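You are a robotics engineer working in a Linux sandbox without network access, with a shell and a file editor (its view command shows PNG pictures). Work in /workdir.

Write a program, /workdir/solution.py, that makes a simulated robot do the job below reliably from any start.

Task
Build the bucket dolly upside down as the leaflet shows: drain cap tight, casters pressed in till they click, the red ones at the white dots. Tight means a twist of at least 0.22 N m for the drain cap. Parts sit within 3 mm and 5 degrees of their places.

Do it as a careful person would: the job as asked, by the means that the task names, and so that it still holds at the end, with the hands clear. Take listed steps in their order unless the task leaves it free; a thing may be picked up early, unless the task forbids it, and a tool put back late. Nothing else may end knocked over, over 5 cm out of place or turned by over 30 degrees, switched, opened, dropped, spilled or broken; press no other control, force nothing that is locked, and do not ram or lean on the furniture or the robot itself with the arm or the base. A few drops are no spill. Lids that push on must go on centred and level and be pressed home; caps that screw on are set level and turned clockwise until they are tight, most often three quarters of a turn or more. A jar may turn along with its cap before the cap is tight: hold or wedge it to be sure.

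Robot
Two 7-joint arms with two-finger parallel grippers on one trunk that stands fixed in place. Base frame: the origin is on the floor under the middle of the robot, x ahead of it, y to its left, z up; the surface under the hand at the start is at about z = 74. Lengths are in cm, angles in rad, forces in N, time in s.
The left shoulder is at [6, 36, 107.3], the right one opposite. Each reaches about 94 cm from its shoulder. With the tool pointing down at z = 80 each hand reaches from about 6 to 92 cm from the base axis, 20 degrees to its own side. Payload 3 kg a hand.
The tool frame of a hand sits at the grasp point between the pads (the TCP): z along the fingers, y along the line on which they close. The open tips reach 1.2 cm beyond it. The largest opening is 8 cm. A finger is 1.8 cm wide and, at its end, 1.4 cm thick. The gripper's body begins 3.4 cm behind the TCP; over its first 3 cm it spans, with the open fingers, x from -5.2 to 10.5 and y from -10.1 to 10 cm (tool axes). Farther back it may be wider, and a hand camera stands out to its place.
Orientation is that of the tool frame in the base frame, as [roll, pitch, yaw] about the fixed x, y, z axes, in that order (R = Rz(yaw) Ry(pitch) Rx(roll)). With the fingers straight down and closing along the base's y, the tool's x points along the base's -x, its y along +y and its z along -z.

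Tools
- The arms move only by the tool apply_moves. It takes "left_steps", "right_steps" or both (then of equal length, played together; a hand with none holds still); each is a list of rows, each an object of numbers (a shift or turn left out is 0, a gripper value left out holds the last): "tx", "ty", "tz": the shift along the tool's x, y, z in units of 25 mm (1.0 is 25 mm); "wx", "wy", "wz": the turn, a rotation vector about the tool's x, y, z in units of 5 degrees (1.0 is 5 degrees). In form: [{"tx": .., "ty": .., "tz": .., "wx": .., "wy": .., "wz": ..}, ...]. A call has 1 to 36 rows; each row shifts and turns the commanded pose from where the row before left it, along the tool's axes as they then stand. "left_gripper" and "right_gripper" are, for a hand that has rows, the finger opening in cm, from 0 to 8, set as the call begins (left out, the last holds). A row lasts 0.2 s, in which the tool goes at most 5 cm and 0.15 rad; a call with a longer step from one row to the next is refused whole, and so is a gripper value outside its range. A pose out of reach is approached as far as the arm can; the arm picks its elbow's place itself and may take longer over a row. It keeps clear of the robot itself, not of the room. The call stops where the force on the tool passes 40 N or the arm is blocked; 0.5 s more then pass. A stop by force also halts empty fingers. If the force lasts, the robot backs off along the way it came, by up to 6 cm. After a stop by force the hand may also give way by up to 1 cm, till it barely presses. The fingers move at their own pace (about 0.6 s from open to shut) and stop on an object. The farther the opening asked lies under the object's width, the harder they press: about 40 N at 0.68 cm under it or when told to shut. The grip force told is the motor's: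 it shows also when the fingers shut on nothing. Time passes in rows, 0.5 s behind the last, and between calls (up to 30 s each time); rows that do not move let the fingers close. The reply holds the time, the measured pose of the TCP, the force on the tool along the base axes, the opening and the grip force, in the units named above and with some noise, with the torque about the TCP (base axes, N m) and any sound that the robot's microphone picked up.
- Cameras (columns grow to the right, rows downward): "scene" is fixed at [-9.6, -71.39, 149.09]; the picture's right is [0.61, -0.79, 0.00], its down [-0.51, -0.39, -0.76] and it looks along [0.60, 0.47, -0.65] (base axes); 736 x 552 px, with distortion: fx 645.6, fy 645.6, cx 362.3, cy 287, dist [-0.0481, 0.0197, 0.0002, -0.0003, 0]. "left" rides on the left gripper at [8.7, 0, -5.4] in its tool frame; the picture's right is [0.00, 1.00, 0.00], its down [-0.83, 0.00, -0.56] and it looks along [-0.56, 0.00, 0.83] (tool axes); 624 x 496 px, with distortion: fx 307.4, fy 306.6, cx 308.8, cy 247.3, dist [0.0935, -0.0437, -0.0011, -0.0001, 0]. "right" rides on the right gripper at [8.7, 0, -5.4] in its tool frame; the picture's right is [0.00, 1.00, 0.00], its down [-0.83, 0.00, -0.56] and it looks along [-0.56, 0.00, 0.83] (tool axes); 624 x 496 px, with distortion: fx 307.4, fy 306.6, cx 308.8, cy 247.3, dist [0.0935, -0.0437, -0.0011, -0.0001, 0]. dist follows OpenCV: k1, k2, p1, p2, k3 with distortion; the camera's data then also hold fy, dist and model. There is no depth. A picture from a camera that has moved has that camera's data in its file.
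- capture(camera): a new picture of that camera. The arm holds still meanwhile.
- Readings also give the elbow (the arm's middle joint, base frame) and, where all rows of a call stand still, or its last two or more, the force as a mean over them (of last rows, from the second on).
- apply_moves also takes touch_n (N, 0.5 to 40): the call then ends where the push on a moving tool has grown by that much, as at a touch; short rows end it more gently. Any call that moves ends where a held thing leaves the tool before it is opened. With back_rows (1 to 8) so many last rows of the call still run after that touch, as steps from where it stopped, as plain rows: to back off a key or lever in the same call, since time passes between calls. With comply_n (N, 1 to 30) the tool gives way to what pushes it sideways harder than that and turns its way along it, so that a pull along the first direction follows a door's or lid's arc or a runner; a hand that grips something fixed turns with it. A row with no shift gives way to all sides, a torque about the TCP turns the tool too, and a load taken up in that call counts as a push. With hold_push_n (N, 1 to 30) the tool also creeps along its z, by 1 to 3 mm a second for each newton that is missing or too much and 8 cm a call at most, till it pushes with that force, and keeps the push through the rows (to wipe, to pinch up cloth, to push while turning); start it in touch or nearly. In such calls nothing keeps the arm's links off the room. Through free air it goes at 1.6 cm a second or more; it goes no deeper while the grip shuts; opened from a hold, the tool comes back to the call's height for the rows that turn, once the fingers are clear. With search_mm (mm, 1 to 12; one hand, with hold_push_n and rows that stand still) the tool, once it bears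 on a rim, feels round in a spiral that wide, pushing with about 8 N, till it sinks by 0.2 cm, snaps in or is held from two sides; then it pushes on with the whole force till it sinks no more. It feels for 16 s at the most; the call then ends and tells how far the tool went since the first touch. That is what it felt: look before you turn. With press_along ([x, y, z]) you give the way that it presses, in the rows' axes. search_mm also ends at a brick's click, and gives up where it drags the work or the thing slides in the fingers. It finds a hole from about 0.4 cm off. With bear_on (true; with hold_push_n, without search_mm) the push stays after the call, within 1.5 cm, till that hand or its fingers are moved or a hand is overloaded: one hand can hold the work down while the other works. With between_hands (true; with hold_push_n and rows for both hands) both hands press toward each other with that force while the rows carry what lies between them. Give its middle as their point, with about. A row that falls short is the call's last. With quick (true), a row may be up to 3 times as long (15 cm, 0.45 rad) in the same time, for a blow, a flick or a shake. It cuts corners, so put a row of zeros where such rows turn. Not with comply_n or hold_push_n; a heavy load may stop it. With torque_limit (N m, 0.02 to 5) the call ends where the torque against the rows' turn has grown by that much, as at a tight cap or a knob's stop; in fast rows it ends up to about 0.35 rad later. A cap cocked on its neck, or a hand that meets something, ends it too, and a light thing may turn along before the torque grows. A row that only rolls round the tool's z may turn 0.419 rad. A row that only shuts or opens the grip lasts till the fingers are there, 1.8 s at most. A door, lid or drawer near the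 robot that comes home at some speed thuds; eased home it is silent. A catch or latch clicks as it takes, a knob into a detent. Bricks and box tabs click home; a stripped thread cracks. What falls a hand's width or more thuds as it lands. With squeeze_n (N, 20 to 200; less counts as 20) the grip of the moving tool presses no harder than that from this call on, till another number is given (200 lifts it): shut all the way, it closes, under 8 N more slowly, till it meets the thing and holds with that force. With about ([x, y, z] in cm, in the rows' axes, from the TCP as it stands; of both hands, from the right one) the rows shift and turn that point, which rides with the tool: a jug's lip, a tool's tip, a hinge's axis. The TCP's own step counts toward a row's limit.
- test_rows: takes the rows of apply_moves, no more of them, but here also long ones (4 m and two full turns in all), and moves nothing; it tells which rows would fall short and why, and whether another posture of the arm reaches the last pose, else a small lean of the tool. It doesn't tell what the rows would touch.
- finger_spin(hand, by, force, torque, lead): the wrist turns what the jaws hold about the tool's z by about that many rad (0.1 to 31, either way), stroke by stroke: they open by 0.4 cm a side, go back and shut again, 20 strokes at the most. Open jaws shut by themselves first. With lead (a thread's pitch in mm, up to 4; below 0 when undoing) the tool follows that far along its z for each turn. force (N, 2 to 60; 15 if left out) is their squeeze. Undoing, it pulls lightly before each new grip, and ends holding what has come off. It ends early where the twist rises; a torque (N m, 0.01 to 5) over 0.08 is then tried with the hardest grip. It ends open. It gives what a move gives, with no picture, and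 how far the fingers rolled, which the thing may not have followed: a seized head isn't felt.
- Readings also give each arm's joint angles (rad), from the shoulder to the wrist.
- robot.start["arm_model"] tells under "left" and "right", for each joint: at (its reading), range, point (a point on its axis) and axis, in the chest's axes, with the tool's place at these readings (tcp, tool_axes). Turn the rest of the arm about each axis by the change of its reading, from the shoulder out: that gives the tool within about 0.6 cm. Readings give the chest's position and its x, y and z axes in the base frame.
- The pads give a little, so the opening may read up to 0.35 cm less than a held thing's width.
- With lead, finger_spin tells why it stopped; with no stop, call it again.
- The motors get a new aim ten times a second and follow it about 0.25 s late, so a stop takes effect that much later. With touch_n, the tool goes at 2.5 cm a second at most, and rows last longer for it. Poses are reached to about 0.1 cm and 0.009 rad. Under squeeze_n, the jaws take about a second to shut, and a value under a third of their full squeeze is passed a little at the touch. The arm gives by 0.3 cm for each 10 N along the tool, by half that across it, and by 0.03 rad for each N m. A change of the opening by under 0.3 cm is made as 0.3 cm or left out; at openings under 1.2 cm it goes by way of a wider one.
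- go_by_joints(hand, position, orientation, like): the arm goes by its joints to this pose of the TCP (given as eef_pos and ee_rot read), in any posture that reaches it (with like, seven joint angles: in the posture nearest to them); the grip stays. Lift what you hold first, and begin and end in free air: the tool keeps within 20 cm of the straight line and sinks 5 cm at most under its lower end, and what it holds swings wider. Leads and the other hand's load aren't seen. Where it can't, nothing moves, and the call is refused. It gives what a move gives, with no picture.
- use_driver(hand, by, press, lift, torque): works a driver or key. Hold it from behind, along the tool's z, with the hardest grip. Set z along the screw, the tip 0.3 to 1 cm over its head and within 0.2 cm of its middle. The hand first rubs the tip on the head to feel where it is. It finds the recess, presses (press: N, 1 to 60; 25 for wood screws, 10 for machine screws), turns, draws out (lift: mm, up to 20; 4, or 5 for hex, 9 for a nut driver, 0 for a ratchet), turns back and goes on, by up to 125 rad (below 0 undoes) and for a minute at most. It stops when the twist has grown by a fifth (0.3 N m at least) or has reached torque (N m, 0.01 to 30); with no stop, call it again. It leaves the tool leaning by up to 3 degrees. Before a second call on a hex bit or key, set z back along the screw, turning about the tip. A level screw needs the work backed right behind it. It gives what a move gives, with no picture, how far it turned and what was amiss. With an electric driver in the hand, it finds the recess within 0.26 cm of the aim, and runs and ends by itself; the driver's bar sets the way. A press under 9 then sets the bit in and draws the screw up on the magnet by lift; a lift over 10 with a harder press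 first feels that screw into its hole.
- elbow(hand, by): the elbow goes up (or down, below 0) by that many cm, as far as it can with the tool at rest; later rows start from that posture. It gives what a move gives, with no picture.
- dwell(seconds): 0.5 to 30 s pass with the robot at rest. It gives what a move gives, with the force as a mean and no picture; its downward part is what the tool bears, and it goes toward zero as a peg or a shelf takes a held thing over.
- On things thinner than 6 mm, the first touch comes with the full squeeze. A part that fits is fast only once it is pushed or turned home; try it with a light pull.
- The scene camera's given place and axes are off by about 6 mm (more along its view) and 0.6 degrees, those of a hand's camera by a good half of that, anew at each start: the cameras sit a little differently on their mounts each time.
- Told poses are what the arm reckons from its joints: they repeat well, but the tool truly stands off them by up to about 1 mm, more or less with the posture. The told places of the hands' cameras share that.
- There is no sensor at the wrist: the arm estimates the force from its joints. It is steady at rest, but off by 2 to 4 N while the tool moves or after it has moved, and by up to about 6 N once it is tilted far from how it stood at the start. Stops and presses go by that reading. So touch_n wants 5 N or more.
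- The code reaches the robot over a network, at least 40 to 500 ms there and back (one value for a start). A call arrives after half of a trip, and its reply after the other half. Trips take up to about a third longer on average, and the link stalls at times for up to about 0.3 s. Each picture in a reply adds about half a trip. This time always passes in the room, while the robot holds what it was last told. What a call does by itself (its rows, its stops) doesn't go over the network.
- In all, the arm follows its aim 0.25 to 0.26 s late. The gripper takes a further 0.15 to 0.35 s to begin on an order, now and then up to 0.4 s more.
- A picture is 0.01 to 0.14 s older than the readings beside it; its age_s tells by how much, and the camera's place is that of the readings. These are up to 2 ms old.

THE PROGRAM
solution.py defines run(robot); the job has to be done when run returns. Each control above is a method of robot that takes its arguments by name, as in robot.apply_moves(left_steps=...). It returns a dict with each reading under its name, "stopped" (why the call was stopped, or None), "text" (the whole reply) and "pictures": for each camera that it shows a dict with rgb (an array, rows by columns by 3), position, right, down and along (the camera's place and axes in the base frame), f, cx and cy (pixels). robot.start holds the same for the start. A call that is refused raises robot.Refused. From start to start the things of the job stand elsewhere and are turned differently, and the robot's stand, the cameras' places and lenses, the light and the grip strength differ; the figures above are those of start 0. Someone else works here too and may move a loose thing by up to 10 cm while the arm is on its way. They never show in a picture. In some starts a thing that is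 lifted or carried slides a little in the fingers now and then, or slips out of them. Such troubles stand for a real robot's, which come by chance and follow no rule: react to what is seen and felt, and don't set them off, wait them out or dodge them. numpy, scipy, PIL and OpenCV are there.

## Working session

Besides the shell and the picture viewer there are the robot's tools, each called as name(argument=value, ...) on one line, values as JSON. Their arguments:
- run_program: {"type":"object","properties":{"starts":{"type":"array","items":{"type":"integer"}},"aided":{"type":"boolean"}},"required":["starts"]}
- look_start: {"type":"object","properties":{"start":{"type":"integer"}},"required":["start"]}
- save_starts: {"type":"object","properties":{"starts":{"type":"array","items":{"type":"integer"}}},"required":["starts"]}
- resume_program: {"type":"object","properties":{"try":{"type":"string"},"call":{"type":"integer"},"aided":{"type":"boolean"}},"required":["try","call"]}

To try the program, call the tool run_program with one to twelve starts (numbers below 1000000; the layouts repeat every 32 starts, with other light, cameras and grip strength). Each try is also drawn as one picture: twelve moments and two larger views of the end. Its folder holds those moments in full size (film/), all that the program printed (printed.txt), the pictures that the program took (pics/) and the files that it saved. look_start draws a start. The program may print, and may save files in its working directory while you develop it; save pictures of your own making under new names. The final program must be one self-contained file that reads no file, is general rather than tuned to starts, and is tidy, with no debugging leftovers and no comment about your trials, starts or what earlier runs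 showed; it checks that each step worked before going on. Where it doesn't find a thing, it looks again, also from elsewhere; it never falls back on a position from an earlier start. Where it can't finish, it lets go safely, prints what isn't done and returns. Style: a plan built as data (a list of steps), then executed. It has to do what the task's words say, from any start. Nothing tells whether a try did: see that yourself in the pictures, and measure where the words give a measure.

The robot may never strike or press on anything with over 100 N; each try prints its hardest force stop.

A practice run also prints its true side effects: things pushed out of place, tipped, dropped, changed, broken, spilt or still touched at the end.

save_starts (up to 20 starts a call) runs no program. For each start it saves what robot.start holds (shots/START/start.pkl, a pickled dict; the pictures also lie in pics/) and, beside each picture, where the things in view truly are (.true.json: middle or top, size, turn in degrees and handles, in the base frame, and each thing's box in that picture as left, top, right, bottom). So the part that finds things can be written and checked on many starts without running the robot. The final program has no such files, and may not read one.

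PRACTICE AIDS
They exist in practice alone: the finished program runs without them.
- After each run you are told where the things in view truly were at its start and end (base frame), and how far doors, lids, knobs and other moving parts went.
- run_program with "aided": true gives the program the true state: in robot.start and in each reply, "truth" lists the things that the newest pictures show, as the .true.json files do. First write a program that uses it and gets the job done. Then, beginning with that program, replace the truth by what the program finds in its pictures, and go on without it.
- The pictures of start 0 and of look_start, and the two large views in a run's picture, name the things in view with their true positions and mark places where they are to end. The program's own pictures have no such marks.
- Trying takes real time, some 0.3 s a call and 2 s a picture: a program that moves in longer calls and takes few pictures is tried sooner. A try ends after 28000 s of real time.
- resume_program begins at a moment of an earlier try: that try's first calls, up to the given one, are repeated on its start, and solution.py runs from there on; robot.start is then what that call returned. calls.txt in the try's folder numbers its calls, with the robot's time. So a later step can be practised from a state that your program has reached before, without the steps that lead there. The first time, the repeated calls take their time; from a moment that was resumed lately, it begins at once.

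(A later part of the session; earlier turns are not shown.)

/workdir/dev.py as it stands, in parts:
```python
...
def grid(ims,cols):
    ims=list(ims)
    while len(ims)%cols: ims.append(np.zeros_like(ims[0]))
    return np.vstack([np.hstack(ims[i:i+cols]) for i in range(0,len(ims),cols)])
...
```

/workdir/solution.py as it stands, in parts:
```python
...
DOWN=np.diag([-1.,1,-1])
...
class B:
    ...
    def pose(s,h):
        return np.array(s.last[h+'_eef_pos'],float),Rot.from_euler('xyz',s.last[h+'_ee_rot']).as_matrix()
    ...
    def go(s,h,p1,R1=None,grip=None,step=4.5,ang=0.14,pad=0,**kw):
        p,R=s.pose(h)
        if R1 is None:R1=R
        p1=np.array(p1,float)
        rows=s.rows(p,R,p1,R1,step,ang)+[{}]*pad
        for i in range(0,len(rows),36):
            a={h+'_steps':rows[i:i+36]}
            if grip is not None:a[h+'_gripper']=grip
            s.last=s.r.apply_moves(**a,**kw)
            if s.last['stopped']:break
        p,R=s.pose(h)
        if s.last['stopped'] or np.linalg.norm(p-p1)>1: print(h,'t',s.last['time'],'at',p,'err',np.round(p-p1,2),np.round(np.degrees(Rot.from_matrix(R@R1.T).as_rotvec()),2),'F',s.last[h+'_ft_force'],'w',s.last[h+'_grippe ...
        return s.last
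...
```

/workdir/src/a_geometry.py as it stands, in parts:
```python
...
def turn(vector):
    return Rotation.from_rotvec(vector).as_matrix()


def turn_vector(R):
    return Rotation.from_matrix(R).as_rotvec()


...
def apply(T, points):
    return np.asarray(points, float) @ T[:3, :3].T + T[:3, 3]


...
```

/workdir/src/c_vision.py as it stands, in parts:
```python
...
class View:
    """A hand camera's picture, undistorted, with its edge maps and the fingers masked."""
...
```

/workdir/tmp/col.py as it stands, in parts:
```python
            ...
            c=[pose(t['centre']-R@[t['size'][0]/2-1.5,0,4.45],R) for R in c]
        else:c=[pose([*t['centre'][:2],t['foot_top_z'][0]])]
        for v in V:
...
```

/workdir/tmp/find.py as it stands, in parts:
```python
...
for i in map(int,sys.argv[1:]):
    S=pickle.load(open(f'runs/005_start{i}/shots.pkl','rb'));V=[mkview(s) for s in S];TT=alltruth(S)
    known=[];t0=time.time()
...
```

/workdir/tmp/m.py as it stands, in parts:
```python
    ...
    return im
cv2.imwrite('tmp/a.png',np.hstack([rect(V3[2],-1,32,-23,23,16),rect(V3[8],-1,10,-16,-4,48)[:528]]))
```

```bash
cd /workdir; cat runs/007_start0/log.txt | cut -c1-420; cat > tmp/sh.py <<'EOF'
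import sys; sys.path.insert(0,'.')
from dev import *
S=pickle.load(open(sys.argv[1]+'/shots.pkl','rb'))
sel=sys.argv[2:] 
ims=[]
for s in S:
    if sel and s['tag'] not in sel: continue
    im=s['pic']['rgb'][::-1,::-1,::-1][110:400,162:462].copy()
    cv2.putText(im,s['tag'],(4,14),0,.5,(0,0,255),1); ims.append(im)
cv2.imwrite('tmp/a.png',grid(ims,6))
EOF
python3 tmp/sh.py runs/007_start0
```

```text
above: t5.0 p[59.22, -49.32, 84.98] r[-3.142, -0.002, 3.142] F[-1.4, -2.0, 1.5] M[0.3, -0.24, 0.05] w4.5 g0.1 stop=None | right joints allow a turn about the tool's z of: [2.967, -4.014]
again: t5.9 p[59.22, -49.32, 84.97] r[-3.142, 0.0, 3.142] F[-1.3, -2.1, 1.5] M[0.24, -0.27, -0.02] w4.5 g0.1 stop=None | right joints allow a turn about the tool's z of: [2.967, -4.014]
again: t6.8 p[59.18, -49.23, 85.06] r[-3.142, 0.0, 3.142] F[-1.4, -3.1, 0.9] M[0.36, -0.25, -0.04] w4.5 g0.1 stop=None | right joints allow a turn about the tool's z of: [2.967, -4.014]
again: t7.6 p[59.2, -49.31, 84.96] r[-3.142, 0.0, 3.142] F[-1.7, -2.8, 0.5] M[0.31, -0.31, 0.07] w4.5 g0.0 stop=None | right joints allow a turn about the tool's z of: [2.967, -4.014]
zero: t8.5 p[59.21, -49.31, 84.97] r[-3.142, 0.0, 3.142] F[-1.6, -2.8, 0.6] M[0.31, -0.3, 0.07] w4.5 g0.2 stop=None | right joints allow a turn about the tool's z of: [2.967, -4.014]
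zero: t9.3 p[59.21, -49.31, 84.97] r[-3.142, 0.0, 3.142] F[-1.7, -2.6, 0.7] M[0.29, -0.3, 0.06] w4.5 g0.1 stop=None | right joints allow a turn about the tool's z of: [2.967, -4.014]
tx.03: t10.2 p[59.21, -49.31, 84.97] r[-3.142, 0.0, 3.142] F[-1.7, -2.7, 0.6] M[0.3, -0.31, 0.06] w4.5 g0.1 stop=None | right joints allow a turn about the tool's z of: [2.967, -4.014]
tx.03: t11.0 p[59.15, -49.38, 84.96] r[-3.142, 0.0, 3.142] F[-2.0, -2.8, 0.7] M[0.24, -0.37, 0.02] w4.5 g0.1 stop=None | right joints allow a turn about the tool's z of: [2.967, -4.014]
tx.03: t11.9 p[59.15, -49.37, 84.96] r[-3.142, 0.0, 3.142] F[-2.1, -2.7, 0.8] M[0.23, -0.39, 0.02] w4.5 g0.1 stop=None | right joints allow a turn about the tool's z of: [2.967, -4.014]
down: t16.1 p[59.17, -49.27, 76.69] r[-3.142, 0.0, 3.142] F[-2.2, -0.1, 3.0] M[0.06, -0.26, 0.05] w4.5 g0.1 stop=None | right joints allow a turn about the tool's z of: [2.967, -4.189]
grip: t18.2 p[59.17, -49.28, 76.68] r[-3.142, 0.0, 3.142] F[-2.4, 0.1, 3.1] M[0.05, -0.28, 0.05] w2.54 g23.7 stop=None | right joints allow a turn about the tool's z of: [2.967, -4.189]
lift: t19.6 p[59.18, -49.35, 88.03] r[-3.142, 0.0, 3.142] F[-2.2, 0.0, -1.3] M[0.03, -0.14, 0.03] w2.54 g23.3 stop=None | right joints allow a turn about the tool's z of: [2.443, -4.014]
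over: t24.3 p[57.94, -10.95, 83.11] r[-3.142, 0.0, 3.142] F[-0.7, -1.0, 2.4] M[0.24, -0.12, -0.05] w2.54 g23.4 stop=None | right joints allow a turn about the tool's z of: [2.269, -4.712]
in: t26.5 p[58.05, -10.99, 80.87] r[-3.142, 0.0, 3.142] F[0.0, -0.5, 2.9] M[0.17, -0.01, -0.03] w2.54 g21.9 stop=stopped in row 7 (right hand): the force on the tool passed its limit at 40 N (the readings are from after the stop); the commanded pose is now the measured one | right joints allow a turn about the tool's z of: [2.269, -4.712] ; stops so far: 1, the hardest at 40 N ; stopped in row 7 (right hand): the for
search: t44.0 p[57.81, -10.78, 80.83] r[3.141, 0.002, 3.133] F[-2.0, -2.7, 5.9] M[0.25, -0.17, -0.04] w2.51 g21.9 stop=None | right joints allow a turn about the tool's z of: [2.269, -4.712] ; the right tool went since the first touch: [-0.25, 0.24, 0.0] ; stops so far: 1, the hardest at 40 N
open: t46.1 p[57.81, -10.78, 80.83] r[3.141, 0.0, 3.133] F[-1.7, -0.6, -0.5] M[0.23, -0.17, -0.05] w4.03 g0.1 stop=None | right joints allow a turn about the tool's z of: [2.269, -4.712] ; stops so far: 1, the hardest at 40 N
bdown: t56.6 p[52.56, -49.16, 75.35] r[-3.138, -0.005, -3.14] F[-1.4, -1.8, 4.2] M[0.24, -0.11, 0.06] w7.04 g0.0 stop=None | right joints allow a turn about the tool's z of: [3.142, -4.189] ; stops so far: 1, the hardest at 40 N
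bgrip: t58.4 p[52.55, -49.16, 75.37] r[-3.14, -0.005, -3.14] F[-1.6, -1.7, 4.1] M[0.25, -0.13, 0.07] w4.68 g13.1 stop=None | right joints allow a turn about the tool's z of: [3.142, -4.189] ; stops so far: 1, the hardest at 40 N
blift: t59.9 p[52.55, -49.03, 88.0] r[3.141, 0.002, 3.136] F[-0.6, 0.9, 0.3] M[0.04, -0.13, -0.02] w4.34 g18.0 stop=None | right joints allow a turn about the tool's z of: [2.443, -3.491] ; stops so far: 1, the hardest at 40 N
bover: t63.7 p[62.37, -24.56, 82.52] r[-3.142, 0.002, -3.142] F[-1.8, -1.7, 0.2] M[0.24, -0.31, -0.01] w4.34 g18.0 stop=None | right joints allow a turn about the tool's z of: [2.443, -4.538] ; stops so far: 1, the hardest at 40 N
bin: t65.4 p[62.35, -24.47, 81.57] r[-3.142, 0.002, -3.142] F[-0.8, -2.6, 1.3] M[0.34, 0.0, 0.02] w4.34 g18.2 stop=stopped in row 4 (right hand): the force on the tool changed by as much as was asked; the commanded pose now lies on the row's line, as far along as the tool got | right joints allow a turn about the tool's z of: [2.443, -4.538] ; stops so far: 1, the hardest at 40 N ; stopped in row 4 (right hand): the 
bsearch: t82.9 p[62.46, -24.16, 81.5] r[-3.14, -0.001, 3.121] F[-2.2, 1.8, 6.6] M[-0.11, 0.0, -0.11] w4.34 g18.4 stop=None | right joints allow a turn about the tool's z of: [2.443, -4.538] ; the right tool went since the first touch: [0.09, 0.33, -0.06] ; stops so far: 1, the hardest at 40 N
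open: t84.8 p[62.46, -24.16, 81.5] r[-3.14, -0.003, 3.121] F[-0.3, 0.3, 0.4] M[-0.05, -0.06, -0.08] w7.04 g0.1 stop=None | right joints allow a turn about the tool's z of: [2.443, -4.538] ; stops so far: 1, the hardest at 40 N
sdown: t94.2 p[63.26, -42.76, 77.5] r[-3.138, 0.0, -3.138] F[-1.1, 0.1, 2.2] M[-0.02, -0.18, 0.0] w4.53 g0.1 stop=None | right joints allow a turn about the tool's z of: [2.793, -4.189] ; stops so far: 1, the hardest at 40 N
sgrip: t95.5 p[63.25, -42.76, 77.48] r[-3.138, -0.002, -3.138] F[-1.0, 0.0, 2.1] M[-0.01, -0.18, -0.01] w2.39 g39.6 stop=None | right joints allow a turn about the tool's z of: [2.793, -4.189] ; stops so far: 1, the hardest at 40 N
slift: t97.0 p[63.17, -42.67, 88.01] r[3.138, -0.002, 3.136] F[-1.1, 0.7, -1.1] M[-0.01, -0.06, -0.04] w2.39 g40.3 stop=None | right joints allow a turn about the tool's z of: [2.793, -4.189] ; stops so far: 1, the hardest at 40 N
sover: t100.8 p[62.76, -24.42, 85.14] r[3.14, 0.011, 3.142] F[-1.5, 1.6, 1.2] M[-0.17, -0.26, 0.06] w2.39 g40.3 stop=stopped in row 1 (right hand): the force on the tool passed its limit at 40 N (the readings are from after the stop); the commanded pose is now the measured one | right joints allow a turn about the tool's z of: [2.443, -4.538] ; stops so far: 2, the hardest at 40 N ; stopped in row 1 (right hand): the
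sin: t102.2 p[62.75, -24.49, 85.04] r[3.14, 0.011, 3.142] F[-2.6, -1.0, 1.0] M[0.09, -0.19, 0.03] w2.39 g40.0 stop=stopped in row 2 (right hand): the force on the tool changed by as much as was asked; the commanded pose now lies on the row's line, as far along as the tool got | right joints allow a turn about the tool's z of: [2.443, -4.538] ; stops so far: 2, the hardest at 40 N ; stopped in row 2 (right hand): the 
ssearch: t115.1 p[62.92, -24.81, 83.16] r[3.131, 0.017, 3.133] F[-3.0, -0.8, 3.3] M[0.13, -0.15, -0.05] w2.39 g39.8 stop=stopped in row 5 (right hand): it sank and bears again, or is held from two sides; the commanded pose is now the measured one | right joints allow a turn about the tool's z of: [2.443, -4.538] ; the right tool went since the first touch: [0.14, -0.31, -1.86] ; stops so far: 2, the hardest at 40 N ;
open: t116.4 p[62.9, -24.82, 83.18] r[3.131, 0.017, 3.133] F[-3.4, -0.9, 1.6] M[0.15, -0.34, -0.08] w4.0 g0.1 stop=None | right joints allow a turn about the tool's z of: [2.443, -4.538] ; stops so far: 2, the hardest at 40 N
cdown: t128.8 p[53.93, 14.97, 81.06] r[3.138, -0.001, 1.571] F[-0.5, -0.4, 1.9] M[0.08, 0.01, 0.2] w6.01 g0.0 stop=None | left joints allow a turn about the tool's z of: [3.142, -4.014] ; stops so far: 2, the hardest at 40 N
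cgrip: t130.6 p[53.98, 14.95, 81.08] r[-3.138, -0.003, 1.569] F[0.2, -1.8, 1.1] M[-0.06, -0.23, 0.17] w2.79 g40.2 stop=None | left joints allow a turn about the tool's z of: [3.142, -4.014] ; stops so far: 2, the hardest at 40 N
clift: t132.1 p[53.88, 15.05, 92.75] r[-3.14, -0.002, 1.575] F[0.5, -1.1, -0.9] M[0.15, 0.1, -0.04] w2.79 g40.0 stop=None | left joints allow a turn about the tool's z of: [2.443, -3.142] ; stops so far: 2, the hardest at 40 N
cover: t137.2 p[61.45, -22.37, 92.56] r[3.138, 0.002, 1.573] F[0.1, 0.1, -0.2] M[-0.04, 0.02, 0.02] w2.79 g39.8 stop=None | left hand out of reach, approached as far as the arm can: row 1 (row 1: the arm is stretched; short by 2.8 cm and 0.0 rad) ; left joints allow a turn about the tool's z of: [2.967, -2.793] ; stops so far: 2, the hardest at 40 N
cin: t138.7 p[61.44, -22.57, 91.69] r[3.138, 0.003, 1.573] F[0.7, 0.5, 0.1] M[0.14, 0.03, -0.06] w2.79 g40.1 stop=None | left hand out of reach, approached as far as the arm can: row 3 (row 3: the arm is stretched; short by 0.6 cm and 0.0 rad) ; left joints allow a turn about the tool's z of: [2.967, -2.793] ; stops so far: 2, the hardest at 40 N
csearch: t159.8 p[61.33, -22.53, 84.92] r[-3.142, -0.011, 1.585] F[-0.2, -0.9, 12.0] M[0.0, 0.18, 0.11] w2.76 g40.1 stop=None | left hand out of reach, approached as far as the arm can: row 5 (row 5: the arm is stretched; short by 0.0 cm and 0.0 rad) ; left joints allow a turn about the tool's z of: [0.698, 0.0] ; the left tool went since the first touch: [-0.1, 0.11, -0.92] ; stops so far: 2, the hardest at 40 N
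cpush20: t162.3 p[61.31, -22.54, 84.91] r[3.138, -0.012, 1.585] F[-0.1, -1.1, 18.0] M[0.06, 0.18, 0.1] w2.76 g40.3 stop=None | left joints allow a turn about the tool's z of: [2.967, -2.793] ; stops so far: 2, the hardest at 40 N
cpush30: t164.6 p[61.29, -22.55, 84.91] r[3.135, -0.014, 1.586] F[-1.7, 0.5, 30.0] M[0.33, 0.25, 0.13] w2.76 g39.8 stop=None | left joints allow a turn about the tool's z of: [2.967, -2.793] ; stops so far: 2, the hardest at 40 N
cin2: t165.8 p[61.24, -22.73, 84.84] r[3.129, -0.01, 1.588] F[-1.5, 0.8, 29.8] M[0.29, 0.27, 0.06] w2.79 g40.2 stop=None | left hand out of reach, approached as far as the arm can: row 3 (row 3: the arm is stretched; short by 0.4 cm and 0.0 rad) ; left joints allow a turn about the tool's z of: [2.967, -2.793] ; stops so far: 2, the hardest at 40 N
open: t168.3 p[61.24, -22.74, 84.82] r[3.131, -0.012, 1.588] F[0.3, 0.7, 1.4] M[-0.15, 0.09, 0.09] w5.98 g0.0 stop=None | left joints allow a turn about the tool's z of: [0.175, 0.0] ; stops so far: 2, the hardest at 40 N
```

View /workdir/tmp/a.png

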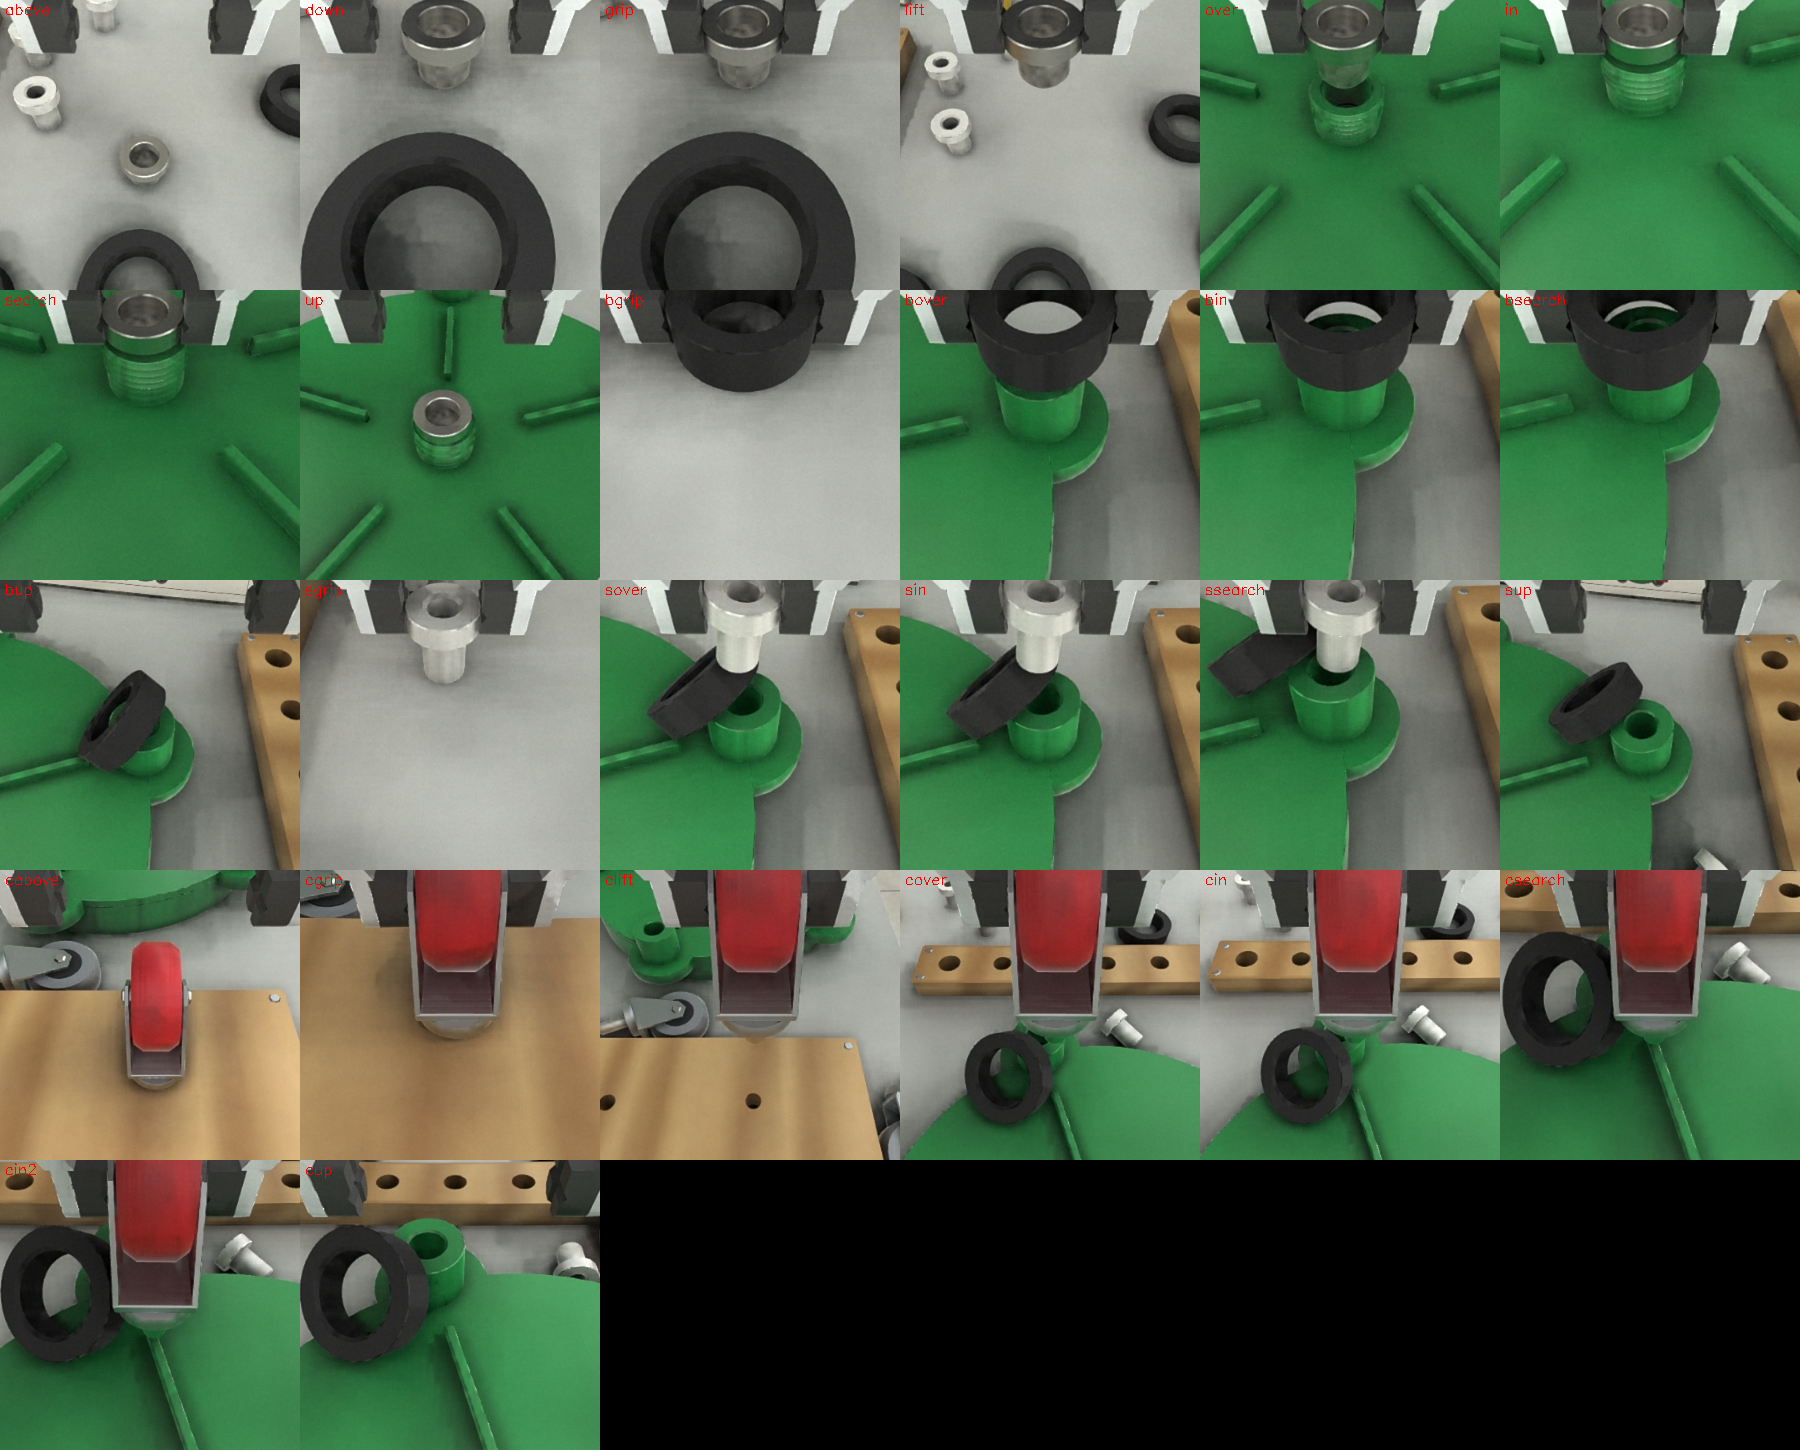

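```bash
cd /workdir
cat > src/e_robot.py <<'EOF'


# ------------------------------------------------------------------ the arms

class Arm:
    """One arm with its gripper and camera."""

    def __init__(self, cell, side):
        self.cell, self.side = cell, side
        self.correction = pose()  # of the camera's mount
        self.neutral = None

    def read(self, name):
        return self.cell.readings[f"{self.side}_{name}"]

    @property
    def tool(self):
        return pose(self.read("eef_pos"), Rotation.from_euler("xyz", self.read("ee_rot")).as_matrix())

    @property
    def opening(self):
        return float(self.read("gripper_width"))

    @property
    def force(self):
        return np.array(self.read("ft_force"), float)

    def rows(self, path, step):
        """The rows that lead in straight lines through the poses of a path."""
        rows, here = [], self.tool
        for goal in path:
            shift, spin = goal[:3, 3] - here[:3, 3], turn_vector(here[:3, :3].T @ goal[:3, :3])
            count = int(max(1, np.ceil(np.linalg.norm(shift) / step), np.ceil(np.linalg.norm(spin) / min(0.14, 0.1 * step))))
            for i in range(count):
                local = (here[:3, :3] @ turn(spin * i / count)).T @ shift / count
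                values = np.r_[local / 2.5, np.degrees(spin / count) / 5]
                rows.append(dict(zip(("tx", "ty", "tz", "wx", "wy", "wz"), map(float, values))))
            here = goal
        return rows

    def play(self, rows, opening=None, **options):
        """Plays rows; tells why they were stopped, if they were."""
        if opening is not None:
            options[f"{self.side}_gripper"] = float(np.clip(opening, 0, 8))
        for i in range(0, len(rows), 36):
            if self.cell.call("apply_moves", **{f"{self.side}_steps": rows[i:i + 36]}, **options)["stopped"]:
                break
        return self.cell.readings["stopped"]

    def move(self, *path, step=4.5, **options):
        return self.play(self.rows(path, step), **options)

    def miss(self, goal):
        return float(np.linalg.norm(self.tool[:3, 3] - goal[:3, 3]))

    def settle(self, goal, within=0.04):
        """Creeps up on a pose close by."""
        for _ in range(5):
            if np.linalg.norm((self.tool - goal)[:2, 3]) < within and self.miss(goal) < 3 * within:
                break
            self.move(goal, step=1.0)

    def grip(self, opening, squeeze=200):
        self.play([{}], opening, squeeze_n=squeeze)

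    def look(self):
        picture = self.cell.robot.capture(camera=self.side)["pictures"][self.side]
        view = View(picture, self.side, self.tool, self.opening, self.correction, self.cell.table, self.neutral)
        self.neutral = view.neutral
        return view
EOF
cat > tmp/expbase.py <<'EOF'

import pickle
np.set_printoptions(precision=2,suppress=True,linewidth=200)
class Cell:
    def __init__(s,robot):
        s.robot=robot; s.readings=robot.start; s.table=74.0; s.shots=[]; s.log=open('log.txt','w')
        s.left,s.right=Arm(s,'left'),Arm(s,'right')
        s.left.correction=np.array(CL); s.right.correction=np.array(CR)
    def call(s,name,**k):
        s.readings=getattr(s.robot,name)(**k); return s.readings
    def L(s,a,tag,*more):
        r=s.readings;h=a.side
        txt=' ; '.join(l for l in r['text'].split('\n') if not l.startswith(('left_','right_','chest','time','stops so','left joints','right joints')))
        tilt=np.degrees(turn_vector(a.tool[:3,:3]@DOWN.T))
        print(f"{tag}: p{r[h+'_eef_pos']} r{tilt} F{r[h+'_ft_force']} M{r[h+'_moment']} w{r[h+'_gripper_width']} g{r[h+'_grip_force']}",txt.replace('the commanded pose','cp').replace('the force on the tool','F')[:260],*more,file=s.log,flush=True)
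    def shot(s,a,tag):
        r=s.robot.capture(camera=a.side); pic=r['pictures'][a.side]
        s.shots.append(dict(pic=pic,tag=tag,hand=a.side,read={k:v for k,v in s.readings.items() if k!='pictures'},truth=r.get('truth')))
        pickle.dump(s.shots,open('shots.pkl','wb'))
        return View(pic,a.side,a.tool,a.opening,a.correction,74.0)
    def truth(s,name,near):
        T=[t for t in s.shots[-1]['truth'] or [] if name in t['name']]
        if not T: return None
        t=min(T,key=lambda t:np.linalg.norm(np.array(t['centre'][:2])-near[:2])); return t['centre'],t['yaw'],t['tilt'],t['foot_top_z']
def P(x,y,z,yaw=0,tilt=0): return pose((x,y,z),turn(Z*yaw)@turn(-Y*tilt)@DOWN)
EOF
cat > mkexp.sh <<'EOF'
#!/bin/bash
cd /workdir
cat src/a_*.py src/b_*.py src/c_*.py src/d_*.py src/e_*.py > solution.py
python3 -c "
import pickle
C=pickle.load(open('tmp/C0_0.985.pkl','rb'))
print('CL=',C['left'].tolist());print('CR=',C['right'].tolist())" >> solution.py
cat tmp/expbase.py $1 >> solution.py
EOF
chmod +x mkexp.sh
cat > tmp/exp2.py <<'EOF'
def run(robot):
    c=Cell(robot);a=c.right;L=lambda t,*m:c.L(a,t,*m)
    c.left.move(P(55,35,100))
    B=[pose((58,-11,74))]
    def base(tag):
        v=c.shot(a,tag);B[0]=fit(BASE,B[0],[v],SEATED,(8,5,3,2,1.5));L(tag,B[0][:3,3],np.degrees(turn_vector(B[0][:3,:3])))
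    def down(z,tag):
        T=a.tool;T[2,3]=z;a.move(T,step=.15,touch_n=6);L(tag)
    def up(z):
        T=a.tool;T[2,3]=z;a.move(T)
    def over(p,z,yaw=0):
        a.move(P(p[0],p[1],90,yaw),P(p[0],p[1],z,yaw));a.settle(P(p[0],p[1],z,yaw))
    # strainer
    a.move(P(59.2,-49.3,85),P(59.2,-49.3,76.7),opening=4.5);a.grip(0,25);up(90)
    over([58,-11],82.8);down(80.5,'str in');a.grip(4);up(88);base('str')
    # gasket
    up(92);g=np.array([86.5,-53.2]);t=.45
    a.move(P(*g,92,-.2,t),P(*g,78,-.2,t),opening=6);a.move(P(*g,75.65,-.2,t),step=.3,touch_n=8);L('gdown');c.shot(a,'gdown')
    a.grip(4.25);L('ggrip');c.shot(a,'ggrip');up(80);c.shot(a,'glift');L('glift',c.truth('gasket',g))
    up(90);a.move(P(58,-11,90,-.2,t));over([58,-11],82.3,-.2) if t==0 else (a.move(P(58,-11,82.4,-.2,t)),a.settle(P(58,-11,82.4,-.2,t)))
    c.shot(a,'gover');L('gover',c.truth('gasket',g));down(79.2,'gin');c.shot(a,'gin');a.grip(6);up(88);a.move(P(58,-11,88));base('g');L('g',c.truth('gasket',g))
    # bumpers
    for k,p,w in((1,(52.6,-49.1),5.3),(0,(51.7,-40.8),5.2),(4,(55,-61.4),5.1)):
        up(90);a.move(P(*p,90),P(*p,78),opening=7);a.move(P(*p,75.6),step=1);a.grip(w);L('bgrip');up(90);c.shot(a,'blift');L('blift',c.truth('bumper',np.array(p)))
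        s=apply(B[0],SOCKETS[k]);over(s,82.6);c.shot(a,'bover');down(79.2,'bin');a.grip(7);up(88);base('b%d'%k);L('b',c.truth('bumper',s))
    # sleeves
    for k,p,e in((1,(63.2,-42.7),0),(0,(69.1,-41),.1),(4,(73.4,-45.6),.2)):
        up(90);a.move(P(*p,90),P(*p,80),opening=4.5);a.move(P(*p,77.3),step=1);a.grip(0,40);up(90)
        s=apply(B[0],SOCKETS[k]);over(s+[e,0,0],84);c.shot(a,'sover');down(81.2,'sin')
        a.play([{}]*8,hold_push_n=12);L('spush');c.shot(a,'sin');a.grip(4);up(88);base('s%d'%k);L('s',c.truth('sleeve',s))
    up(95);a.move(P(55,-45,100))
    a=c.left
    w=np.array([54.0,15.0,80.8]);y=-np.pi/2
    a.move(P(54,15,96,y),P(54,15,84,y),opening=6);a.move(P(54,15,81.1,y),step=1);a.grip(0);up(93);c.shot(a,'clift')
    s=apply(B[0],SOCKETS[1]);t=s+[0,-1.5,0]
    a.move(P(t[0],t[1],93,y),P(t[0],t[1],88.3,y));a.settle(P(t[0],t[1],88.3,y));c.shot(a,'cover');L('cover',c.truth('braked',s))
    down(85,'cin');c.shot(a,'cin')
    for f in(8,12,16,20,25,30):
        a.play([{}]*6,hold_push_n=f);L('cpush%d'%f)
    c.shot(a,'cpush');L('c',c.truth('braked',s))
    T=a.tool;T[2,3]+=.6;a.move(T,step=.1,touch_n=8);L('pull')
    a.grip(6);up(95);base('c');L('c',c.truth('braked',s))
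EOF
./mkexp.sh tmp/exp2.py
```

```text
(no output)
```

run_program(starts=[0], aided=true)

```text
start 0: the program ran to its end; ended at 236 s after 159 calls; force stops 1, the hardest at 40 N; side effects: none; picture: runs/008_start0/film.png
truly, at the start (base frame, cm): rubber bumper middle [64.4, -59.9, 74.8], turned 141.0 degrees; caster sleeve middle [63.2, -42.7, 75.5], turned 51.0 degrees; rubber bumper middle [52.6, -49.1, 74.8], turned 168.0 degrees; caster sleeve middle [73.4, -45.6, 75.5], turned 144.0 degrees; rubber bumper middle [51.7, -40.8, 74.8], turned -10.0 degrees; caster sleeve middle [43.5, -42.9, 75.5], turned -46.0 degrees; rubber bumper middle [44.9, -61.7, 74.8], turned -59.0 degrees; caster sleeve middle [39.9, -27.3, 75.5], turned 163.0 degrees; rubber bumper middle [55.0, -61.4, 74.8], turned -62.0 degrees; caster sleeve middle [69.1, -41.0, 75.5], turned 92.0 degrees; drain strainer middle [59.2, -49.3, 75.2], turned 113.0 degrees; drain gasket middle [86.5, -53.2, 74.4], turned -100.0 degrees; plain caster middle [42.5, 18.0, 75.5], turned 151.0 degrees; plain caster middle [45.5, 33.2, 75.5], turned -65.0 degrees; braked caster middle [54.0, 14.9, 78.8], turned -90.0 degrees; braked caster middle [71.1, 21.8, 78.8], turned 140.0 degrees
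truly, at the end (base frame, cm): rubber bumper middle [64.4, -59.9, 74.8], turned 141.0 degrees; caster sleeve middle [62.3, 2.7, 79.5], turned 53.0 degrees; rubber bumper middle [52.6, -49.1, 74.8], turned 168.0 degrees; caster sleeve middle [62.5, -24.3, 79.5], turned 144.0 degrees; rubber bumper middle [56.8, -42.9, 74.8], turned -10.0 degrees; caster sleeve middle [43.5, -42.9, 75.5], turned -46.0 degrees; rubber bumper middle [44.9, -61.7, 74.8], turned -59.0 degrees; caster sleeve middle [39.9, -27.3, 75.5], turned 163.0 degrees; rubber bumper middle [62.4, -24.3, 78.2], turned -64.0 degrees; caster sleeve middle [72.2, -10.8, 79.5], turned 69.0 degrees; drain strainer middle [58.0, -10.9, 79.2], turned 109.0 degrees; drain gasket middle [87.0, -52.6, 74.4], turned -90.0 degrees; plain caster middle [42.5, 18.0, 75.5], turned 151.0 degrees; braked caster middle [62.3, 0.9, 83.0], turned -90.0 degrees; braked caster middle [71.1, 21.8, 78.8], turned 140.0 degrees; plain caster middle [62.3, 9.4, 75.5], turned 114.0 degrees
```

```bash
cd /workdir; cat runs/008_start0/log.txt; python3 tmp/sh.py runs/008_start0
```

```text
str in: p[57.99, -10.99, 80.84] r[ 0.03 -0.   -0.09] F[0.9, 0.8, 0.5] M[-0.07, 0.0, -0.02] w2.54 g22.5 stopped in row 16 (right hand): F changed by as much as was asked; cp now lies on the row's line, as far along as the tool got
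str: p[57.97, -10.97, 87.92] r[0.03 0.   0.03] F[-1.0, -1.3, 0.2] M[0.09, -0.13, -0.05] w4.03 g0.0  [ 57.92 -11.06  73.99] [-0.    0.   -0.12]
gdown: p[86.54, -53.27, 75.65] r[ -2.71 -25.8  -11.43] F[-0.3, -1.9, 0.9] M[0.31, -0.07, 0.16] w6.04 g0.0 
ggrip: p[86.57, -53.33, 75.7] r[ -2.71 -25.8  -11.43] F[-1.1, -1.7, 1.0] M[0.27, -0.17, 0.14] w4.25 g1.0 
glift: p[86.58, -53.34, 80.0] r[ -2.71 -25.8  -11.43] F[-0.8, -0.4, 2.0] M[0.11, -0.04, 0.05] w4.25 g0.2  ([86.9, -53.2, 75.5], -88.0, 23, [74.2, 76.8])
gover: p[57.98, -10.97, 82.34] r[ -2.37 -26.   -11.08] F[-1.6, 1.6, 0.7] M[-0.05, -0.18, -0.03] w4.22 g0.1  ([87.0, -52.6, 74.4], -90.0, 0, [74.0, 74.8])
gin: p[57.85, -10.94, 79.29] r[ -2.39 -26.   -11.13] F[-1.3, -0.6, 2.6] M[0.12, -0.11, 0.11] w4.22 g0.0 
g: p[57.98, -10.98, 88.01] r[0.09 0.29 0.03] F[0.2, -0.9, 0.4] M[0.25, -0.01, -0.04] w6.04 g0.1  [ 57.9  -11.06  73.99] [-0.    0.   -0.15]
g: p[57.98, -10.98, 88.01] r[0.09 0.29 0.03] F[0.2, -0.9, 0.4] M[0.25, -0.01, -0.04] w6.04 g0.1  ([87.0, -52.6, 74.4], -90.0, 0, [74.0, 74.8])
bgrip: p[52.58, -49.08, 75.62] r[-0.21 -0.11 -0.09] F[0.3, 1.6, 0.5] M[-0.14, -0.12, -0.04] w5.33 g0.2 
blift: p[52.56, -49.09, 89.94] r[-0.21 -0.11 -0.09] F[0.1, 1.3, 0.6] M[-0.05, 0.02, 0.0] w5.33 g0.1  ([52.6, -49.1, 74.8], 168.0, 0, [74.0, 75.6])
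bin: p[62.3, 2.51, 79.45] r[ 0.09  0.29 -0.44] F[-1.0, -0.5, 0.4] M[0.09, -0.21, 0.07] w5.33 g0.0 stopped in row 23 (right hand): F changed by as much as was asked; cp now lies on the row's line, as far along as the tool got
b1: p[62.29, 2.48, 87.96] r[ 0.09  0.17 -0.32] F[0.6, 0.5, 0.3] M[-0.07, 0.17, -0.02] w7.04 g0.2  [ 57.83 -11.04  73.98] [-0.    0.   -0.12]
b: p[62.29, 2.48, 87.96] r[ 0.09  0.17 -0.32] F[0.6, 0.5, 0.3] M[-0.07, 0.17, -0.02] w7.04 g0.2  ([51.7, -40.8, 74.8], -10.0, 0, [74.0, 75.6])
bgrip: p[51.81, -40.86, 77.24] r[-0.09  0.   -0.03] F[-0.6, 2.2, 0.2] M[-0.02, -0.19, 0.02] w5.24 g0.1 
blift: p[51.74, -40.87, 89.97] r[-0.09 -0.11 -0.03] F[0.5, 0.4, -0.5] M[-0.04, 0.0, -0.06] w5.24 g0.2  ([56.8, -42.9, 74.8], -10.0, 0, [74.0, 75.6])
bin: p[72.0, -11.12, 79.24] r[-0.09  0.   -0.03] F[-0.1, 1.4, 2.0] M[-0.12, -0.15, 0.06] w5.24 g0.0 
b0: p[71.95, -11.12, 87.86] r[-0.09  0.   -0.03] F[-0.1, -0.9, -1.3] M[0.19, -0.04, 0.08] w7.04 g0.1  [ 57.89 -11.04  73.98] [-0.    0.   -0.17]
b: p[71.95, -11.12, 87.86] r[-0.09  0.   -0.03] F[-0.1, -0.9, -1.3] M[0.19, -0.04, 0.08] w7.04 g0.1  ([56.8, -42.9, 74.8], -10.0, 0, [74.0, 75.6])
bgrip: p[55.0, -61.33, 75.61] r[-0.03  0.   -0.03] F[-2.3, 0.1, 0.2] M[0.11, -0.26, 0.06] w5.15 g4.0 
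blift: p[55.05, -61.35, 90.03] r[-0.09  0.   -0.03] F[1.3, -0.8, -0.1] M[0.09, 0.21, 0.02] w5.15 g4.2  ([55.1, -61.4, 89.3], -62.0, 0, [88.5, 90.1])
bin: p[62.27, -24.57, 79.43] r[0.09 0.   0.09] F[-1.2, -1.0, 0.9] M[0.18, -0.2, 0.04] w5.36 g12.4 
b4: p[62.18, -24.53, 87.93] r[0.09 0.   0.09] F[-1.0, -0.6, 0.3] M[0.14, -0.05, 0.03] w6.94 g0.1  [ 57.9  -10.88  73.98] [-0.  0.  0.]
b: p[62.18, -24.53, 87.93] r[0.09 0.   0.09] F[-1.0, -0.6, 0.3] M[0.14, -0.05, 0.03] w6.94 g0.1  ([62.3, -24.3, 78.2], -64.0, 0, [77.4, 79.0])
sin: p[62.33, 2.67, 81.46] r[ 0.38 -0.06 -0.09] F[-3.9, -1.6, 5.1] M[0.06, -0.19, 0.09] w2.39 g40.3 
spush: p[62.35, 2.69, 81.45] r[ 0.32 -0.23  0.03] F[-3.6, -1.9, 11.8] M[-0.01, -0.12, 0.09] w2.39 g40.2 
s1: p[62.3, 2.66, 87.35] r[ 0.32 -0.23  0.03] F[-2.0, 0.5, 0.6] M[-0.03, -0.25, -0.12] w4.0 g0.1  [ 57.85 -10.83  73.98] [0.   0.   0.08]
s: p[62.3, 2.66, 87.35] r[ 0.32 -0.23  0.03] F[-2.0, 0.5, 0.6] M[-0.03, -0.25, -0.12] w4.0 g0.1  ([62.3, 2.7, 79.5], 51.0, 0, [78.0, 81.0])
sin: p[72.19, -10.82, 83.35] r[ 0.03 -0.29  0.03] F[-1.4, -0.5, 2.2] M[0.08, 0.0, 0.07] w2.39 g40.1 stopped in row 8 (right hand): F changed by as much as was asked; cp now lies on the row's line, as far along as the tool got
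spush: p[72.16, -10.82, 81.47] r[ 0.03 -0.29  0.03] F[-1.3, -1.5, 5.2] M[0.17, -0.01, 0.1] w2.39 g39.8 
s0: p[72.18, -10.83, 87.73] r[ 0.03 -0.29  0.03] F[-0.7, -0.7, 0.6] M[0.18, -0.08, -0.06] w4.0 g0.1  [ 57.94 -10.81  73.98] [-0.    0.   -0.03]
s: p[72.18, -10.83, 87.73] r[ 0.03 -0.29  0.03] F[-0.7, -0.7, 0.6] M[0.18, -0.08, -0.06] w4.0 g0.1  ([72.1, -10.8, 79.5], 92.0, 0, [78.0, 81.0])
sin: p[62.49, -24.33, 83.18] r[ 0.09  0.17 -0.21] F[1.3, -1.9, 1.1] M[0.26, 0.18, -0.02] w2.33 g39.8 stopped in row 8 (right hand): F changed by as much as was asked; cp now lies on the row's line, as far along as the tool got
spush: p[62.52, -24.31, 81.43] r[ 0.02  0.11 -0.21] F[-5.4, -2.2, 12.6] M[0.13, -0.12, 0.11] w2.33 g40.7 
s4: p[62.49, -24.33, 87.62] r[ 0.09  0.11 -0.21] F[-0.3, -0.6, 0.2] M[0.16, -0.01, -0.01] w4.0 g0.0  [ 57.94 -10.87  73.98] [-0.    0.    0.17]
s: p[62.49, -24.33, 87.62] r[ 0.09  0.11 -0.21] F[-0.3, -0.6, 0.2] M[0.16, -0.01, -0.01] w4.0 g0.0  ([62.5, -24.3, 79.5], 144.0, 0, [78.0, 81.0])
cover: p[62.32, 1.19, 88.29] r[  0.02   0.16 -89.99] F[0.2, 0.5, -0.7] M[-0.01, 0.13, 0.07] w2.76 g40.2  ([62.3, 1.1, 86.0], -90.0, 0, [81.6, 90.5])
cin: p[62.31, 1.15, 85.3] r[  0.02   0.16 -89.99] F[1.0, 0.4, 1.6] M[-0.13, 0.15, 0.22] w2.76 g39.8 stopped in row 22 (left hand): F changed by as much as was asked; cp now lies on the row's line, as far along as the tool got
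cpush8: p[62.31, 1.14, 85.3] r[  0.11   0.25 -89.93] F[-0.2, 1.0, 5.8] M[-0.06, 0.21, 0.23] w2.76 g39.8 
cpush12: p[62.33, 1.13, 85.29] r[  0.15   0.3  -89.93] F[-1.8, 2.1, 11.2] M[0.03, 0.25, 0.25] w2.76 g40.2 
cpush16: p[62.34, 1.13, 85.29] r[  0.24   0.39 -89.87] F[-2.4, 2.7, 13.6] M[0.08, 0.3, 0.27] w2.76 g39.9 
cpush20: p[62.35, 1.12, 85.29] r[  0.24   0.57 -89.81] F[-4.4, 3.7, 19.2] M[0.16, 0.41, 0.29] w2.76 g40.4 
cpush25: p[62.37, 1.11, 85.3] r[  0.29   0.61 -89.81] F[-6.0, 4.6, 22.8] M[0.26, 0.48, 0.33] w2.76 g40.1 
cpush30: p[62.36, 1.06, 85.28] r[  0.33   0.48 -89.87] F[-6.6, 4.1, 29.5] M[0.29, 0.44, 0.24] w2.76 g39.2 
c: p[62.36, 1.06, 85.28] r[  0.33   0.48 -89.87] F[-6.6, 4.1, 29.5] M[0.29, 0.44, 0.24] w2.76 g39.2  ([62.4, 1.0, 83.0], -90.0, 1, [78.5, 87.5])
pull: p[62.33, 1.09, 85.31] r[  0.2    0.16 -89.87] F[1.3, -0.5, 2.3] M[-0.11, 0.14, 0.14] w2.76 g39.8 stopped in row 2 (left hand): F changed by as much as was asked; cp now lies on the row's line, as far along as the tool got
c: p[62.34, 1.23, 94.94] r[ -0.25  -0.11 -89.93] F[1.3, 0.4, -0.6] M[-0.09, 0.17, 0.13] w5.95 g0.1  [ 57.94 -10.8   73.98] [-0.    0.    0.24]
c: p[62.34, 1.23, 94.94] r[ -0.25  -0.11 -89.93] F[1.3, 0.4, -0.6] M[-0.09, 0.17, 0.13] w5.95 g0.1  ([62.3, 0.9, 83.0], -90.0, 4, [78.3, 87.7])
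```

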